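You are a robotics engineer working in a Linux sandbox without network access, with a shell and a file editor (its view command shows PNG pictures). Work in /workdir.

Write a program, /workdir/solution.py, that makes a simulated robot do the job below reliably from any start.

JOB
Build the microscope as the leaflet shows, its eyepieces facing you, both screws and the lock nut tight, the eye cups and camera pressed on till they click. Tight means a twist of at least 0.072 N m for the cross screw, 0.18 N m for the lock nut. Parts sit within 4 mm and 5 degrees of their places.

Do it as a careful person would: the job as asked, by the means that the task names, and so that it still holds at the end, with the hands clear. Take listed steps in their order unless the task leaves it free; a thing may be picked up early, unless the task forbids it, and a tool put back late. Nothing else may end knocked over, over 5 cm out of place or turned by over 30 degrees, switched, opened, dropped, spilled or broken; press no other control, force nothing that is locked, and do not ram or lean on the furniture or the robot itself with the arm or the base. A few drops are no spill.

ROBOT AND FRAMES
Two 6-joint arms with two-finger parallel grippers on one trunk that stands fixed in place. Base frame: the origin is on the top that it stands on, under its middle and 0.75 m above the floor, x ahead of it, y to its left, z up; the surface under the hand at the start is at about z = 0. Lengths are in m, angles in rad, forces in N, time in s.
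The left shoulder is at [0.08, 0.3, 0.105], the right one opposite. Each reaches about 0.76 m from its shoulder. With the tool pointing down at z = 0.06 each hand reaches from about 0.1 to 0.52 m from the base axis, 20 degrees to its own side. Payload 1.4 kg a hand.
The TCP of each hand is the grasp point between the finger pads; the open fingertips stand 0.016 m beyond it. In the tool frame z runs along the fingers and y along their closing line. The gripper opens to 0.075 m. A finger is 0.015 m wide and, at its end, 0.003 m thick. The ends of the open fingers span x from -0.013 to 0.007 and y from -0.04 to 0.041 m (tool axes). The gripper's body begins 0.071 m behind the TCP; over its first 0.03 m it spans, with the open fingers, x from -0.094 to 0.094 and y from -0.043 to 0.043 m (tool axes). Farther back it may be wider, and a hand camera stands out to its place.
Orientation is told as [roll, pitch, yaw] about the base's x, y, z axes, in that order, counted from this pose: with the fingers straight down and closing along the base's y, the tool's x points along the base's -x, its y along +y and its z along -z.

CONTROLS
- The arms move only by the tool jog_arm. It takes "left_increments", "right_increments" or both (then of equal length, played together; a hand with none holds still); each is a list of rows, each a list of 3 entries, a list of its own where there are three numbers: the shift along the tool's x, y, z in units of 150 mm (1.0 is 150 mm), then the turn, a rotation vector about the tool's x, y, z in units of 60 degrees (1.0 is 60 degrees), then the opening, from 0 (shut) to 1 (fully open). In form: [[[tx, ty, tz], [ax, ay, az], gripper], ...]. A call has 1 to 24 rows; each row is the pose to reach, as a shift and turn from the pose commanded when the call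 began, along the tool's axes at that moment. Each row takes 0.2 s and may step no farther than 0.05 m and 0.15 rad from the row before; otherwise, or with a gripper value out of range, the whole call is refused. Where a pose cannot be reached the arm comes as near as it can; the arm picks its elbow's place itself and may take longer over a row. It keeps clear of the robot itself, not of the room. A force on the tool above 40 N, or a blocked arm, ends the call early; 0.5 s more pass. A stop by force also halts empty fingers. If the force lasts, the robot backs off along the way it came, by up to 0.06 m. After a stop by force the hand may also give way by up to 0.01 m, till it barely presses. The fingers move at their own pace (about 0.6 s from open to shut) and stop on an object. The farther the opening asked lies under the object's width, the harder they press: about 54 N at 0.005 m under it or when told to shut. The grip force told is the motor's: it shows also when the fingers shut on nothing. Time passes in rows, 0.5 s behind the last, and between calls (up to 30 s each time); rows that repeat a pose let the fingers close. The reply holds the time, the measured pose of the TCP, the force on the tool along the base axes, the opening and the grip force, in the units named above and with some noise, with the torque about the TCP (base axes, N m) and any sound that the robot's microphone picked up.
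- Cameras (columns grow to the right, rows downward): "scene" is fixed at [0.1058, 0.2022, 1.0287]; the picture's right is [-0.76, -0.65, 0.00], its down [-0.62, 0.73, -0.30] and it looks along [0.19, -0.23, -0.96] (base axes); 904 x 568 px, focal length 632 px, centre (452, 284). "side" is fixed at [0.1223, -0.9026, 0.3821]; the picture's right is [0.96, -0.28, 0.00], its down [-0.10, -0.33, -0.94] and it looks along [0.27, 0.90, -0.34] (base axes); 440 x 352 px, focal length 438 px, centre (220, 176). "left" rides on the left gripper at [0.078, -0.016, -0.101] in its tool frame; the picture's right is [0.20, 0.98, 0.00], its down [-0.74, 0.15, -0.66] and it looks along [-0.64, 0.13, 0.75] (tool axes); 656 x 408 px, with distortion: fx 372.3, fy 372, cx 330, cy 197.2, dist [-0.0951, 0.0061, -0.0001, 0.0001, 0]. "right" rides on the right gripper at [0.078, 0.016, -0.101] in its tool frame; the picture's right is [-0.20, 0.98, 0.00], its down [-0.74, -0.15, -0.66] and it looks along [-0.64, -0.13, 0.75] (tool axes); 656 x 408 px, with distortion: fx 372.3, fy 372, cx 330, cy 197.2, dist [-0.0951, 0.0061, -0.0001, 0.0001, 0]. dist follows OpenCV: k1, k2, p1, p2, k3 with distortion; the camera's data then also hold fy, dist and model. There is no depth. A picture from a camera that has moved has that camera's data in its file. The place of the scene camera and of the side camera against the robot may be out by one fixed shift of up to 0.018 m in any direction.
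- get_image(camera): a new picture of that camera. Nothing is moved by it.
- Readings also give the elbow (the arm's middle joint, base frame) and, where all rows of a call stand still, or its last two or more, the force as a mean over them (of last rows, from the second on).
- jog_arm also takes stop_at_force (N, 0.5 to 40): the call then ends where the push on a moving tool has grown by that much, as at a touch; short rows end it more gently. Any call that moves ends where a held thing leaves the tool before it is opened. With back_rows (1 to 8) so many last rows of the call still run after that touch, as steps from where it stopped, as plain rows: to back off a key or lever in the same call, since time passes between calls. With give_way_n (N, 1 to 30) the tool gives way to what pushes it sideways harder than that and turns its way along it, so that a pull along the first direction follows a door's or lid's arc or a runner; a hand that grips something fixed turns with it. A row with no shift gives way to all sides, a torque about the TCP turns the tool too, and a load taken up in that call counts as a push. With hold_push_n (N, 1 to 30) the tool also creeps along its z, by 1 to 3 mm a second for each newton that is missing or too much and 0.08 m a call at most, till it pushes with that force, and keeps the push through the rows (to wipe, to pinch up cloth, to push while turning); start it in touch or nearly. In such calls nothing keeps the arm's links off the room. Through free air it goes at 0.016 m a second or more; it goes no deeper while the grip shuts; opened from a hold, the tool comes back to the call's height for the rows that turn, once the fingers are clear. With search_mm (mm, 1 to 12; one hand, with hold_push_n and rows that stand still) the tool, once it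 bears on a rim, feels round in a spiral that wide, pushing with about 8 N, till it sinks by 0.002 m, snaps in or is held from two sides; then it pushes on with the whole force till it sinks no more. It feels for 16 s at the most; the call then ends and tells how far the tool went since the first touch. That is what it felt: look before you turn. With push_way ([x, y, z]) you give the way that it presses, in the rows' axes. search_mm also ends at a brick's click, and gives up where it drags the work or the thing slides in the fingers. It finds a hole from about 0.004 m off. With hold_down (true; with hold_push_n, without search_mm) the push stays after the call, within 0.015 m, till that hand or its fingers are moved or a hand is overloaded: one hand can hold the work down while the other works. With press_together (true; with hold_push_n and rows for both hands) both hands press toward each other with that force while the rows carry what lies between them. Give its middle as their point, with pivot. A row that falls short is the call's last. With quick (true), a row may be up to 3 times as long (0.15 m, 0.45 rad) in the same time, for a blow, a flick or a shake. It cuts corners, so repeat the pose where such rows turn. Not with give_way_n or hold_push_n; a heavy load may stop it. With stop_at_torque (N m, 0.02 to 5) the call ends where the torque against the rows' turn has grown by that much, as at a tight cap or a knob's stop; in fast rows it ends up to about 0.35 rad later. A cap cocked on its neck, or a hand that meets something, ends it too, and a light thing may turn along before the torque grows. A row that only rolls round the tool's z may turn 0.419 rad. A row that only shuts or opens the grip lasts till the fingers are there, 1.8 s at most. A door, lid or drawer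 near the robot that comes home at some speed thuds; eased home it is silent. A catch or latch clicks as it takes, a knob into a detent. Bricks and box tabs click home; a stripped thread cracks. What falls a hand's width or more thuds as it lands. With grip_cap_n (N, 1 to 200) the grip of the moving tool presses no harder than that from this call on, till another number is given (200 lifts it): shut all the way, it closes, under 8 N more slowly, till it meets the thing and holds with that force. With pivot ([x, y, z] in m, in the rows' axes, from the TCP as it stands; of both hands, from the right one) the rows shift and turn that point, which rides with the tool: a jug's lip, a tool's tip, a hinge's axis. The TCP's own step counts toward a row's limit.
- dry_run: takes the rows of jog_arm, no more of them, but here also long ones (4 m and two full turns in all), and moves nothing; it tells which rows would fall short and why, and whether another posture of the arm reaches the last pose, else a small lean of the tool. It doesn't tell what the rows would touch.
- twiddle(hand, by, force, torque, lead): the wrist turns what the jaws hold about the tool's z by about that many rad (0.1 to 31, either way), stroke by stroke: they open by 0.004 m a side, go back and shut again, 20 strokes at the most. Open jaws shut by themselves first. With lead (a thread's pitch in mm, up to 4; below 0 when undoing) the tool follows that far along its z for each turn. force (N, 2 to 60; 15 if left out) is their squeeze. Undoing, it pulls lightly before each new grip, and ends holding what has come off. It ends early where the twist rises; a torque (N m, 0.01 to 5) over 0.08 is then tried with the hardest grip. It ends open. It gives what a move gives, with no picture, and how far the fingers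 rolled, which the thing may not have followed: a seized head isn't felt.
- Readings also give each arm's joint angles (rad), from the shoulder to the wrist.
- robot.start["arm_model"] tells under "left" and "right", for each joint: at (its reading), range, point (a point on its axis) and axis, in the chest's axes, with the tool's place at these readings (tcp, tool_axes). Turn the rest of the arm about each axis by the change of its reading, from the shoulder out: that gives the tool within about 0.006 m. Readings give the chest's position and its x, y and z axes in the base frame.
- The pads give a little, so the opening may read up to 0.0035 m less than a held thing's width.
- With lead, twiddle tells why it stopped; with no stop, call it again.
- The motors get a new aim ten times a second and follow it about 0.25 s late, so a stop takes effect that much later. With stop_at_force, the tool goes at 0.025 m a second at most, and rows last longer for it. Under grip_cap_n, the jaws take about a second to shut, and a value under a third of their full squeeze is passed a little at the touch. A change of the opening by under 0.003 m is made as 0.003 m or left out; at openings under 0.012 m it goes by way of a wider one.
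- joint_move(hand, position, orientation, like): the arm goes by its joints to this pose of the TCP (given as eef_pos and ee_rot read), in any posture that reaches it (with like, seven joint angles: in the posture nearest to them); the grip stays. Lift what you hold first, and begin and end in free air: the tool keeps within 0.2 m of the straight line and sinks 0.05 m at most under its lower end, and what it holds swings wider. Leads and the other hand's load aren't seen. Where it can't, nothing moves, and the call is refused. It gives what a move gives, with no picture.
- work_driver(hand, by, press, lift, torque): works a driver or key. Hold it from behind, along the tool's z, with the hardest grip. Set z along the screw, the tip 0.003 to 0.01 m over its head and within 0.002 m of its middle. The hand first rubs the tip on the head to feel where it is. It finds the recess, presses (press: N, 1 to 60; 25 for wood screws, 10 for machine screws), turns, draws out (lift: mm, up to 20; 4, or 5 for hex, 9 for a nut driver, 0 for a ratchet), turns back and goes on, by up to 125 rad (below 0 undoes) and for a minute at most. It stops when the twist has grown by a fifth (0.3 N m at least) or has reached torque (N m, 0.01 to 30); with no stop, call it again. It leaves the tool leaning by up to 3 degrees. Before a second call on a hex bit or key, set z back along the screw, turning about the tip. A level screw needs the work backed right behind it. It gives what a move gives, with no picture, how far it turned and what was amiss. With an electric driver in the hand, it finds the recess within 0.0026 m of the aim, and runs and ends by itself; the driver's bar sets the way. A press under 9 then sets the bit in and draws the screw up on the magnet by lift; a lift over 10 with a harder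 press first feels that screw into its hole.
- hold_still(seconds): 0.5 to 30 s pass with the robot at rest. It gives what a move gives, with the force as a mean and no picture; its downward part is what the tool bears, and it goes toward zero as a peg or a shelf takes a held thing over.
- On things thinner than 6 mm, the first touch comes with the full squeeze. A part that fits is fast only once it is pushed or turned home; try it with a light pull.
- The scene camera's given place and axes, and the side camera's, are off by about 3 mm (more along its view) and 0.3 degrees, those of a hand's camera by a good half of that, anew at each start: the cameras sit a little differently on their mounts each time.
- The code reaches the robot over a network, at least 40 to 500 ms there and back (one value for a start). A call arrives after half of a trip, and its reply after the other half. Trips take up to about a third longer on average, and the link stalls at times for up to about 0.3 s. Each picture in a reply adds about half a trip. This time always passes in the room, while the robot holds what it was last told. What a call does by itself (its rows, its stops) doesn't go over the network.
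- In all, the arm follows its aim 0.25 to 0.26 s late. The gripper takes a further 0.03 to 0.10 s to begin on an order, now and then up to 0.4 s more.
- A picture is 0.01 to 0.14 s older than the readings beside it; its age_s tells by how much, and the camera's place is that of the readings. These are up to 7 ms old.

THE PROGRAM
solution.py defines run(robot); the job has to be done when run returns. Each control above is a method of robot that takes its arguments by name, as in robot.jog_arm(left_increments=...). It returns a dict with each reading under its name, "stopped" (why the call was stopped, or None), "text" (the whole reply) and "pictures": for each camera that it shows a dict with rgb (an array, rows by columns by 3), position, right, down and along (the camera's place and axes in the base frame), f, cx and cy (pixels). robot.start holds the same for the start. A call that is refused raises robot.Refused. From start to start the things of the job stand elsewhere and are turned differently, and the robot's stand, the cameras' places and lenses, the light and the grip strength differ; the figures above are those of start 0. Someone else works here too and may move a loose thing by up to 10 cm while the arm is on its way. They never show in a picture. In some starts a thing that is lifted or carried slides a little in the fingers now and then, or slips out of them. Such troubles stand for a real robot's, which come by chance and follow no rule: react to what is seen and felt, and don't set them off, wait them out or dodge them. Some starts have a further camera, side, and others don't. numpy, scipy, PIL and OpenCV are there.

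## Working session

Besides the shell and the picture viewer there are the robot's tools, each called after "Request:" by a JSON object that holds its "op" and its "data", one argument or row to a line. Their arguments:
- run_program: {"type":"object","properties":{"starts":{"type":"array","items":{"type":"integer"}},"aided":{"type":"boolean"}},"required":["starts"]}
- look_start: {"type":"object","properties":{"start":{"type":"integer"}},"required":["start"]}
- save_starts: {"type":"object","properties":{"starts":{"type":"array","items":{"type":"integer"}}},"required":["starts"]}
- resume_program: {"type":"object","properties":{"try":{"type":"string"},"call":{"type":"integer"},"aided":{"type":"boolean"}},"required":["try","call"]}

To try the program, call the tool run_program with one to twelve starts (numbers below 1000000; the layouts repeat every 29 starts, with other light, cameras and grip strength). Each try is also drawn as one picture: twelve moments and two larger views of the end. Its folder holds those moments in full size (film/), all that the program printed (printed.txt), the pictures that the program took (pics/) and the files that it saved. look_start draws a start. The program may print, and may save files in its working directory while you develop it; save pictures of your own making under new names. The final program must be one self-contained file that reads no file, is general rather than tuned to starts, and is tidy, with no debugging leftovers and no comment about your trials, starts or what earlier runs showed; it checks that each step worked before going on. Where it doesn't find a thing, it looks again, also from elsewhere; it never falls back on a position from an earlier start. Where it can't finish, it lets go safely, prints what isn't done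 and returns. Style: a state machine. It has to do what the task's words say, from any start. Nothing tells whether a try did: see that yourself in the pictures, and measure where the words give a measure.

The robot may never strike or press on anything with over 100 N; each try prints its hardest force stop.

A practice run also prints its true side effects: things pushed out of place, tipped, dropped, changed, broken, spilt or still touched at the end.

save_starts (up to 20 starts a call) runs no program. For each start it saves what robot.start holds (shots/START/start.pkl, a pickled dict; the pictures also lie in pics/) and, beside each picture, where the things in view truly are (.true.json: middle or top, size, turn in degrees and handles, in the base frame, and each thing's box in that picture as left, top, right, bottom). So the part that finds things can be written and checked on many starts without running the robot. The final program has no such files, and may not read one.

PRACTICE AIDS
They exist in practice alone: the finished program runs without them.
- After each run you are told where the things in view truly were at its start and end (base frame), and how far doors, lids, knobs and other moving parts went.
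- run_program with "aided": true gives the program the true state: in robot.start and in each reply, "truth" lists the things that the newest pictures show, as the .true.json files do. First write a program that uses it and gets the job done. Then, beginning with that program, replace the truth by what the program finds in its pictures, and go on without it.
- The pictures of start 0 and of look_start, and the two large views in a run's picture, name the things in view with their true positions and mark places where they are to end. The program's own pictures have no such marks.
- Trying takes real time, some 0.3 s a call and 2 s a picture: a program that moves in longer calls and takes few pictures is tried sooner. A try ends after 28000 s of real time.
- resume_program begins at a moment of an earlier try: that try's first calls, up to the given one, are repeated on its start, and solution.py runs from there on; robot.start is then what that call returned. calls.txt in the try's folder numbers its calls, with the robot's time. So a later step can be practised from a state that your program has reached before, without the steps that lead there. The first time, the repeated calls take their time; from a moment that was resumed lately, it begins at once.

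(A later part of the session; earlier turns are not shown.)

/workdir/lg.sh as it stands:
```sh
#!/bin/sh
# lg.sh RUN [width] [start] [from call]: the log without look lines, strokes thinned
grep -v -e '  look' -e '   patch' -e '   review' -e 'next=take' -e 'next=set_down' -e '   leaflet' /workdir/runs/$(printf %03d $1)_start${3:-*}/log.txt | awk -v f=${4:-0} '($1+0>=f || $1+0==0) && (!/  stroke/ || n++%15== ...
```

```bash
cd /workdir; ./lg.sh 50 190 | grep -v -e nudged -e '   T' | tail -90
```

```text
1023 errand binocular head binocular head True r c1.9 l0 w28 h-46 z46 r c2.0 l0 w28 h-2 z46 b0.6 [0.339 -0.378]
1032    held up [0.899 0.497 0.666]
1037 grip binocular head 0.0274 [-1.2 -0.0 0.2|-0.1 -0.0 -0.2]
1038 == binocular head next=fit t=2112
1049 hover [0.0 -0.1 12.7|-0.1 0.2 0.1] [0.5 0.3 0.3|0.2 0.2 0.2] [-0.3 1.6 -5.3]
1050 probe [-1.4 0.8 -2.3|0.6 0.2 0.4] [-4 1.1 5.7]
1051 seen [-0.7 0.2 -1.0|0.9 0.1 0.6] [-4 1.1 5.7]
1052 seen [-0.7 0.1 -1.0|0.8 0.1 0.6] [-4 1.1 5.7]
1061    held up [0.51 -1.17 0.944]
1062 hover [-1.7 -0.2 12.0|-0.2 0.2 0.1] [0.5 0.3 0.4|0.2 0.2 0.2] [-1.4 0.1 -5.1]
1063 probe [-0.9 -1.0 -8.4|-0.4 0.2 -0.2] [0.9 0.7 -1.8]
1064 seen [-1.1 -1.1 -8.2|-0.3 0.2 -0.1] [0.9 0.7 -1.8]
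1066 home [-1.1 0.0 0.2|0.1 0.2 -0.0] [-3.3 -0.7 5.6]
1070 result True [-1.3 -1.3 0.5|-0.2 0.4 -4.2] [0.3 0.3 0.4|0.2 0.2 0.2]
1070 == binocular head next=accept t=2147
1070 == left eyepiece next=plan t=2147
1070 errand left eyepiece eyepiece True r c0.4 l0 w28 h-118 z40 r c1.1 l0 w28 h-6 z40 b0.6 [0.313 -0.344]
1078 grip eyepiece 0.0266 [-0.1 0.1 -0.3|-0.1 -0.1 -0.0]
1079 == left eyepiece next=fit t=2162
1087 hover [-0.3 -0.0 23.1|0.0 -0.0 0.3] [0.3 0.3 0.4|0.3 0.3 0.5] [0.4 1 -1.9]
1088 probe [-0.1 0.6 -6.7|0.1 -0.0 0.2] [0.1 -1.3 1.3]
1089 seen [-0.2 0.3 -6.6|0.0 -0.5 0.3] [0.1 -1.3 1.3]
1091 home [-0.0 0.1 -0.7|-0.4 -0.3 0.8] [-0.8 -1 2.7]
1095 result True [0.2 -0.6 -0.7|-1.0 0.5 0.0] [0.6 0.5 0.5|0.7 0.8 0.1]
1095 == left eyepiece next=accept t=2182
1095 == right eyepiece next=plan t=2182
1095 errand right eyepiece eyepiece True r c0.5 l10 w28 h45^ z40 r c1.2 l10 w28 h-20 z40 b0.5 [0.305 -0.405]
1105    held up [-0.664 0.589 0.567]
1107 grip eyepiece 0.0266 [1.0 -0.2 1.4|-0.3 0.1 -0.1]
1108 == right eyepiece next=fit t=2200
1116    held up [-0.333 -0.846 -0.762]
1117 hover [0.4 1.1 23.0|0.1 0.5 0.0] [0.5 0.4 0.5|0.3 0.3 0.5] [0.8 0.9 -1.4]
1118 probe [0.6 1.5 -6.4|0.3 0.7 0.3] [-0.9 -1.8 -0.1]
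1119 seen [0.3 0.3 -5.9|0.8 -0.7 -0.4] [-0.9 -1.8 -0.1]
1121 home [0.6 0.9 -0.4|0.4 -0.0 0.4] [-1.4 -0.9 3.3]
1125 result True [0.6 -0.6 -0.7|-0.9 -1.4 0.0] [0.5 0.6 0.6|0.8 0.8 0.1]
1125 == right eyepiece next=accept t=2224
1125 == left eye cup next=plan t=2224
1125 errand left eye cup eye cup True r c0.5 l0 w34 h-127 z19 r c1.2 l0 w34 h-5 z19 b0.6 [0.286 -0.342]
1133 grip eye cup 0.0297 [-0.1 -0.0 -0.0|-0.4 -0.3 -0.4]
1134 == left eye cup next=fit t=2241
1144 hover [-0.0 0.3 10.9|-0.0 -0.3 0.3] [0.3 0.4 0.4|0.4 0.4 0.5] [1.9 0.1 2.6]
1145 probe [-0.1 -0.3 -6.6|-0.0 -0.8 0.4] [-0.3 -0.7 0.7]
1146 seen [-0.3 -0.1 -5.9|0.1 -0.8 0.7] [-0.3 -0.7 0.7]
1148 home [-0.3 -0.1 1.4|0.6 -1.2 1.0] [-2.7 -0.1 0.5]
1152 held thing not seen
1152 rim [-1.0 1.2 -0.7|0.8 -0.8 1.1]
1156 pressed 5 [-0.1 0.1 0.6|0.5 -0.6 1.1] [-3.5 -0.5 5.6]
1157    ! heard: snap
1158 pressed 9 [-0.4 -0.4 0.7|1.1 -0.9 1.1] [-7.3 1.5 11.9]
1160 pressed 13 [-0.4 -0.6 0.8|1.4 -1.1 1.1] [-9.9 2.7 8.7]
1162 pressed 18 [-0.5 -0.8 0.8|1.8 -1.3 1.1] [-12 1.4 17.6]
1164 pressed 24 [-0.6 -0.9 0.8|2.0 -1.4 1.1] [-18.3 3.3 28.3]
1166 pressed 30 [-0.5 -1.2 1.0|2.4 -1.6 1.1] [-19.2 2.6 31.1]
1166 TROUBLE the left eye cup does not click
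1166 == left eye cup next=recover t=2282
1166 == left eye cup next=plan t=2282
1166 TROUBLE there is no way to get at the left eye cup
1166 == left eye cup next=recover t=2282
1166 == left eye cup next=plan t=2282
1166 TROUBLE there is no way to get at the left eye cup
1166 == left eye cup next=recover t=2282
1166 == left eye cup next=plan t=2282
1166 TROUBLE there is no way to get at the left eye cup
1166 == left eye cup next=recover t=2282
1166 == left eye cup next=plan t=2282
1166 TROUBLE there is no way to get at the left eye cup
1166 == left eye cup next=recover t=2282
1166 == left eye cup next=plan t=2282
1166 TROUBLE there is no way to get at the left eye cup
1166 == left eye cup next=recover t=2282
1166 == left eye cup next=plan t=2282
1166 TROUBLE there is no way to get at the left eye cup
1166 == left eye cup next=recover t=2282
1166 == left eye cup next=plan t=2282
1166 TROUBLE there is no way to get at the left eye cup
1166 == left eye cup next=recover t=2282
1166 == left eye cup next=plan t=2282
1166 TROUBLE there is no way to get at the left eye cup
1166 == left eye cup next=recover t=2282
1166 == left eye cup next=plan t=2282
1166 TROUBLE there is no way to get at the left eye cup
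1166 == left eye cup next=give_up t=2282
1166 == left eye cup next=None t=2282
```

```bash
cd /workdir; grep '   T' runs/050_start1/log.txt | awk 'NR%3==0 || NR>26' | cut -c1-150 | tail -16; cat src/h_find.py
```

```text
1070    T ['binocular head [0.321, -0.374, 0.231] -96.0 0']
1082    T ['binocular head [0.321, -0.374, 0.231] -96.0 0']
1091    T ['binocular head [0.321, -0.374, 0.231] -97.0 0']
1101    T ['binocular head [0.321, -0.374, 0.231] -97.0 0']
1119    T ['binocular head [0.321, -0.374, 0.231] -96.0 0']
1128    T ['binocular head [0.321, -0.374, 0.231] -95.0 0']
1140    T ['binocular head [0.321, -0.374, 0.231] -95.0 0']
1146    T ['binocular head [0.321, -0.374, 0.231] -95.0 0']
1148    T ['binocular head [0.321, -0.375, 0.231] -96.0 0']
1152    T ['binocular head [0.321, -0.375, 0.231] -96.0 0']
1156    T ['binocular head [0.321, -0.375, 0.231] -96.0 0']
1158    T ['binocular head [0.321, -0.375, 0.231] -98.0 0']
1160    T ['binocular head [0.321, -0.375, 0.231] -98.0 0']
1162    T ['binocular head [0.321, -0.374, 0.231] -99.0 0']
1164    T ['binocular head [0.322, -0.374, 0.231] -99.0 0']
1166    T ['binocular head [0.322, -0.374, 0.231] -100.0 0']
from g_world import *
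# ---------------------------------------------------------------------------------------------
# Finding things in a picture: patches that aren't table are compared with each kind's looks.

# For each colour, the least and most brightness and paleness of a top, then of a wall.
# Both are reckoned against the table: paleness 0 is its hue, 1 is grey, and more is bluish.
LOOKS = {WHITE: (-0.4, 9, 0.5, 1.6, -1.0, 9, -0.2, 1.6), BLACK: (-9, -0.25, 0.0, 1.75, -9, -0.45, -0.5, 1.75),
         GREY: (-0.8, 0.25, 0.4, 1.7, -9, 0.0, -0.3, 1.7), STEEL: (-0.8, 9, 0.35, 1.7, -1.1, 9, -0.4, 1.7),
         BLUE: (-9, 9, 1.75, 99, -9, 9, 1.3, 99), LENS: (-9, 9, 1.0, 99, -9, 9, 0.5, 99),
         RED: (-9, 9, -99, 99, -9, 9, -99, 99), YELLOW: (-0.6, 9, -99, 0.5, -9, 9, -99, 0.5),
         PAPER: (-1.5, 9, 0.3, 9, -1.5, 9, 0.3, 9), PINE: (-0.5, 9, -0.9, 0.35, -1.2, 9, -0.9, 0.35)}
AROUND = 2 * WOOD


class Search:
    """What a view shows besides the known things."""

    def __init__(self, world, view):
        self.world, self.view, self.picture = world, view, view.picture
        self.back = inv(view.camera.T)
        self.bodies = [(shape, self.back @ T) for shape, T in ROBOT]
        self.explain()
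        self.maps, self.strangers = self.classify(), []

    def explain(self, but=None):
        """Masks out the robot and the known things."""
        self.open = self.picture.free.copy()
        self.others = [(t.shape, self.back @ t.T) for t in self.view.amount if t.known and t is not but] + self.bodies
        for shape, T in self.others:
            for solid in shape.solids:
                self.picture.cover(apply(T, solid.corners), 6 if shape is LEAFLET.shape else 3, self.open)

    def on_table(self, uv, z=0.0):
        T = inv(self.back)
        rays = self.picture.rays(uv) @ T[:3, :3].T
        return T[:3, 3] + rays * ((z - T[2, 3]) / np.minimum(rays[:, 2:], -1e-3))

    def classify(self):
        """For each colour and side, a map of how much each pixel speaks for it; None with no table in view."""
        g = np.log(self.picture.image + 10)
        light, red, yellow = g.mean(-1), g[..., 0] - g[..., 1], g[..., 1] - g[..., 2]
        uv = np.argwhere(self.open[::4, ::4])[:, ::-1] * 4
        x, y, _ = self.on_table(uv).T
        u, v = uv[(x > -0.03) & (x < 0.6) & (y > -0.7) & (y < 0.6)].T
        warm = (red[v, u] > 0.08) & (red[v, u] < 0.42) & (yellow[v, u] > 0.22) & (yellow[v, u] < 0.55)
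        if warm.sum() < 300:
            return None
        u, v = u[warm], v[warm]
        red, yellow = red - np.median(red[v, u]), yellow - np.median(yellow[v, u])
        pale = -(0.18 * red + 0.25 * yellow) / 0.095
        hue = (np.abs(pale) < 0.35) & (red < 0.15)
        share = (hue & (light > np.median(light[v, u]) - 0.7)).astype(np.float32)
        light = light - (cv2.blur(light * share, (101, 101)) + 0.02 * np.median(light[v, u])) / (cv2.blur(share, (101, 101)) + 0.02)
        self.wood = hue & (light > -0.6)
        uv = np.argwhere(cv2.erode((self.wood & self.open)[::2, ::2], np.ones((3, 3), np.uint8)))[:, ::-1] * 2
        x, y, _ = self.on_table(uv).T
        uv = np.vstack([uv[(x > -0.08) & (x < 0.72) & (np.abs(y) < 0.86)], np.c_[u, v][:3]])
        self.top = cv2.fillConvexPoly(np.zeros_like(self.open), cv2.convexHull(uv.astype(np.int32)), 1)
        maps = np.zeros((2 * len(ALBEDO), *light.shape), np.float32)
        maps[AROUND] = np.where(self.wood, 1, -1)
        for colour, limits in LOOKS.items():
            for side, (dark, bright, least, most) in enumerate((limits[:4], limits[4:])):
                fits = (light > dark) & (light < bright) & (pale > least) & (pale < most) & ((red > 0.2) == (colour == RED))
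                maps[2 * colour + side] = np.where(fits, np.where(self.wood, 0.3, 1), -1)
        return maps

    def pattern(self, shape, T, count):
        """Points over a body as the camera sees it and on the table round it, with the map for each."""
        uv = self.picture.project(apply(self.back @ T, shape.rows[:, :3]))
        low, high = np.clip([uv.min(0), uv.max(0)], -60, np.array(self.open.shape[::-1]) + 60)
        step = max(math.sqrt(np.prod(high - low) / count), 1.0)
        rim = math.ceil(2.0 / step) + 1
        us, vs = (np.arange(a - (rim + 1) * step, b + (rim + 2) * step, step) for a, b in zip(low, high))
        uv = grid(us, vs, 0)[:, :2]
        rays = self.picture.rays(uv)
        depth, what = cast([(shape, self.back @ T)], rays)
        inside = (what[:, 0] == 0).reshape(len(vs), len(us)).astype(np.uint8)
        near, far = (cv2.dilate(inside, np.ones((2 * k + 1,) * 2, np.uint8)).ravel() > 0 for k in (rim - 1, rim))
        around, inside = self.on_table(uv[far & ~near]), inside.ravel() > 0
        around = around[around[:, 0] < 0.67]
        points = np.vstack([apply(inv(self.back), rays[inside] * depth[inside, None]), around])
        return points, np.r_[2 * what[inside, 3] + (what[inside, 2] > 0), np.full(len(around), AROUND)].astype(int)

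    def likeness(self, shape, T, shifts=np.zeros((1, 3)), count=900):
        """How well the colours in and round a body agree with the picture, under each shift."""
        points, labels = self.pattern(shape, T, count)
        uv = self.picture.project(apply(self.back, points + shifts[:, None]))
        u, v = np.moveaxis(np.clip(np.round(uv).astype(int), 0, np.array(self.open.shape[::-1]) - 1), -1, 0)
        votes, least = self.maps[labels, v, u] * self.open[v, u], 0.3 if shape is LEAFLET.shape else 0.75
        inner, outer = (votes[:, part].sum(1) / np.maximum(self.open[v, u][:, part].sum(1), least * part.sum() + 1)
                        for part in (labels != AROUND, labels == AROUND))
        return 0.6 * inner + 0.4 * outer

    def guess(self, kind, middle, reach, rests, yaws):
        """The pose near a point at which the colours agree best, and how well."""
        steps = np.linspace(-reach, reach, 11)
        shifts, best = grid(steps, steps, 0.0), (-1.0, None)
        for rest in rests:
            lying = rest[2, 2] < 0.9
            for yaw in yaws or np.arange(0, 360 // (1 if lying else kind.folds or 360), 15):
                T = rz(yaw * DEG) @ rest
                T = shift(*(middle - apply(T, kind.shape.centre))[:2], 0) @ T
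                scores = self.likeness(kind.shape, T, shifts, 150)
                best = max(best, (scores.max(), pose(shifts[scores.argmax()]) @ T), key=lambda b: b[0])
        return best

    def patches(self):
        """The middle, width and mean votes of each patch that is neither table nor known, the largest first."""
        strange = cv2.morphologyEx((self.open & ~self.wood).astype(np.uint8), cv2.MORPH_CLOSE, np.ones((3, 3), np.uint8))
        found = []
        for neck in (1, 5, 11):
            mask = cv2.morphologyEx(strange & self.top, cv2.MORPH_OPEN, cv2.getStructuringElement(cv2.MORPH_ELLIPSE, (neck, neck)))
            count, labels, stats, middles = cv2.connectedComponentsWithStats(mask)
            for k in sorted(range(1, count), key=lambda k: -stats[k, 4]):
                x, y, w, h, area = stats[k]
                place = self.on_table(middles[k][None])[0]
                scale = apply(self.back, place)[2] / self.picture.f[0]
                own = labels[y:y + h, x:x + w] == k
                if (area > 5 * neck ** 2 and 0 < scale < 3 * MM and self.world.may_hold(place)
                        and self.open[y:y + h, x:x + w][own].mean() > 0.7):
                    found.append((middles[k], math.sqrt(area), scale, (self.maps[:, y:y + h, x:x + w][:, own] > 0).mean(1)))
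        return found

    def confirm(self, kind, T, metres, degrees):
        """Fits a guess to the edges. Gives its worth and pose."""
        if not (kind.folds or T[2, 2] < 0.9):
            degrees = 0.1
        A = adjoint(inv(T) @ self.view.camera.T)
        prior = on_table(T, metres, degrees) + A @ self.view.camera.doubt() @ A.T
        fit = Fit(self.picture, [(kind.shape, self.back @ T)] + self.others, prior)
        if fit.amount < 5 or fit.solve().quality < SEEN:
            return 0.0, T
        T = inv(self.back) @ fit.T
        return fit.quality + self.likeness(kind.shape, T)[0], T

    def best_turn(self, kind, T, worth):
        """The best of a pose and of those turned from it that may be taken for it."""
        middle = apply(T, kind.shape.centre)
        turns = [(180,), (-20, 20, 70, 90, 110)][kind.folds == 2] if kind.folds or T[2, 2] < 0.9 else ()
        return max([(worth, T)] + [self.confirm(kind, about(middle, rz(a * DEG)) @ T, 2 * MM, 6) for a in turns], key=lambda f: f[0])

    def adopt(self, thing, T):
        """Takes a thing to be at rest at about T, and lets this view place it."""
        rest = min(thing.kind.rests, key=lambda rest: norm(rest[2] - T[2]))
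        level = turn_onto(T[:3, :3] @ rest[2, :3], UP) @ pose(R=T[:3, :3])
        middle = apply(T, thing.shape.centre)
        eye = self.view.camera.T[:3, 3]
        height = apply(rest, thing.shape.centre)[2]
        middle = eye + (middle - eye) * (height - eye[2]) / (middle[2] - eye[2])
        thing.put(pose(middle) @ level @ pose(-thing.shape.centre), 0.03, 20)
        camera = self.view.camera
        error = twist(inv(inv(camera.T) @ thing.T) @ self.back @ T)
        thing.measure(camera, error, loosely(thing.shape, 0.004 * norm(middle - eye), 2))
        self.world.observe(self.view, thing)
        thing.grain = self.grain(thing)
        self.explain()

    def grain(self, thing):
        return norm(apply(self.back @ thing.T, thing.shape.centre)) / self.picture.f[0]

    def review(self, thing):
        """Checks a loose thing that isn't seen where it should be, or is seen finer than before."""
        self.explain(thing)
        uv = self.picture.project(apply(self.back @ thing.T, thing.kind.skin))
        if (self.picture.sample(self.open, uv, cv2.INTER_NEAREST) > 0).mean() > 0.7:
            worth = self.view.quality[thing] + self.likeness(thing.shape, thing.T)[0]
            best, T = self.best_turn(thing.kind, thing.T, worth + 0.05)
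            note("   review", thing.kind.name, worth, best)
            if best < 1.1:
                thing.known = False
            elif best > worth + 0.05:
                self.adopt(thing, T)
            thing.grain = min(thing.grain, self.grain(thing))
        self.explain()

    def run(self, fallen=False):
        """Looks for the things that aren't known. With fallen, also for such as lie on their sides."""
        if self.maps is None:
            return
        for thing in list(self.view.quality):
            if thing.loose and (self.view.lacks(thing) and self.grain(thing) < 2 * thing.grain or self.grain(thing) < 0.7 * thing.grain):
                self.review(thing)
        for thing in self.world.things[-2:]:
            if not thing.known:
                guesses = [self.guess(LEAFLET, (0.6, y, 0), 0.06, LEAFLET.rests, (-8, 0, 8)) for y in np.arange(-0.6, 0.7, 0.12)]
                score, T = max(guesses, key=lambda g: g[0])
                worth, T = self.confirm(LEAFLET, T, 8 * MM, 3) if score > 0.5 else (0, T)
                note("   leaflet", score, worth, T[:2, 3], yaw_of(T) / DEG)
                if worth < 1.2:
                    break
                self.adopt(thing, T)
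        tried, patches = [], self.patches()
        while patches:
            middle, width, scale, votes = patches.pop(0)
            if all(norm(np.r_[middle, 2 * width] - other) > 0.25 * width for other in tried):
                tried.append(np.r_[middle, 2 * width])
                if self.identify(middle, width * scale, scale, votes, fallen):
                    patches = self.patches()
        self.strangers = [self.on_table(middle[None])[0] for middle, width, scale, _ in self.patches() if 5 * MM < width * scale < 0.1]
        self.chart()

    def identify(self, middle, size, scale, votes, fallen):
        """Tells whether a patch is one of the things that aren't known."""
        wanted, guesses = {t.kind: t for t in self.world.things[:-2] if not t.known}, []
        for kind in wanted:
            if (kind.sizes[0] < size < kind.sizes[1] and kind.shape.radius > 10 * scale
                    and votes[kind.colours].max() > 0.25):
                rests = kind.rests if fallen else kind.rests[:1]
                place = self.on_table(middle[None], apply(rests[0], kind.shape.centre)[2] if kind is not COLUMN else 0.03)[0]
                reach = 0.4 * kind.shape.radius + 2 * MM
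                guesses.append((*self.guess(kind, place, reach, rests, None), kind, reach))
        if BLOCK in wanted and size < 8 * MM and scale < 1.5 * MM and votes[2 * BLACK] > 0.25:
            x, y, _ = self.on_table(middle[None], BLOCK.shape.high[2])[0]
            poses = [shift(x, y, 0) @ rz(a * DEG) @ mm(18, 0, 0) for a in range(0, 360, 6)]
            T = min(poses, key=lambda T: self.picture.sample(self.picture.image, self.picture.project(apply(self.back @ T, [(0.018, 0, 0.011)]))).sum())
            guesses.append((1.0, T, BLOCK, 4 * MM))
        found = [(*self.confirm(kind, T, reach / 8 + MM, 6), kind)
                 for score, T, kind, reach in sorted(guesses, key=lambda g: -g[0])[:3] if score > 0.35]
        worth, T, kind = max(found, key=lambda f: f[0], default=(0, None, None))
        if found:
            note("   patch", middle.round(), size * 1000, scale * 1000, *["%s %.2f" % (f[2].name, f[0]) for f in found])
        if worth > 1.0:
            worth, T = self.best_turn(kind, T, worth)
        if worth > 1.3:
            self.adopt(wanted[kind], T)
        return worth > 1.3

    def chart(self):
        table = self.world.table
        seen = apply(self.back, table.points)
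        uv = self.picture.project(seen)
        near = (seen[:, 2] > 0.05) & (np.hypot(seen[:, 0], seen[:, 1]) < 1.3 * seen[:, 2])
        wood, taken = (near & (self.picture.sample(self.open & mask, uv, cv2.INTER_NEAREST) > 0) for mask in (self.wood, ~self.wood))
        table.mark(wood, taken, self.world.known())
```

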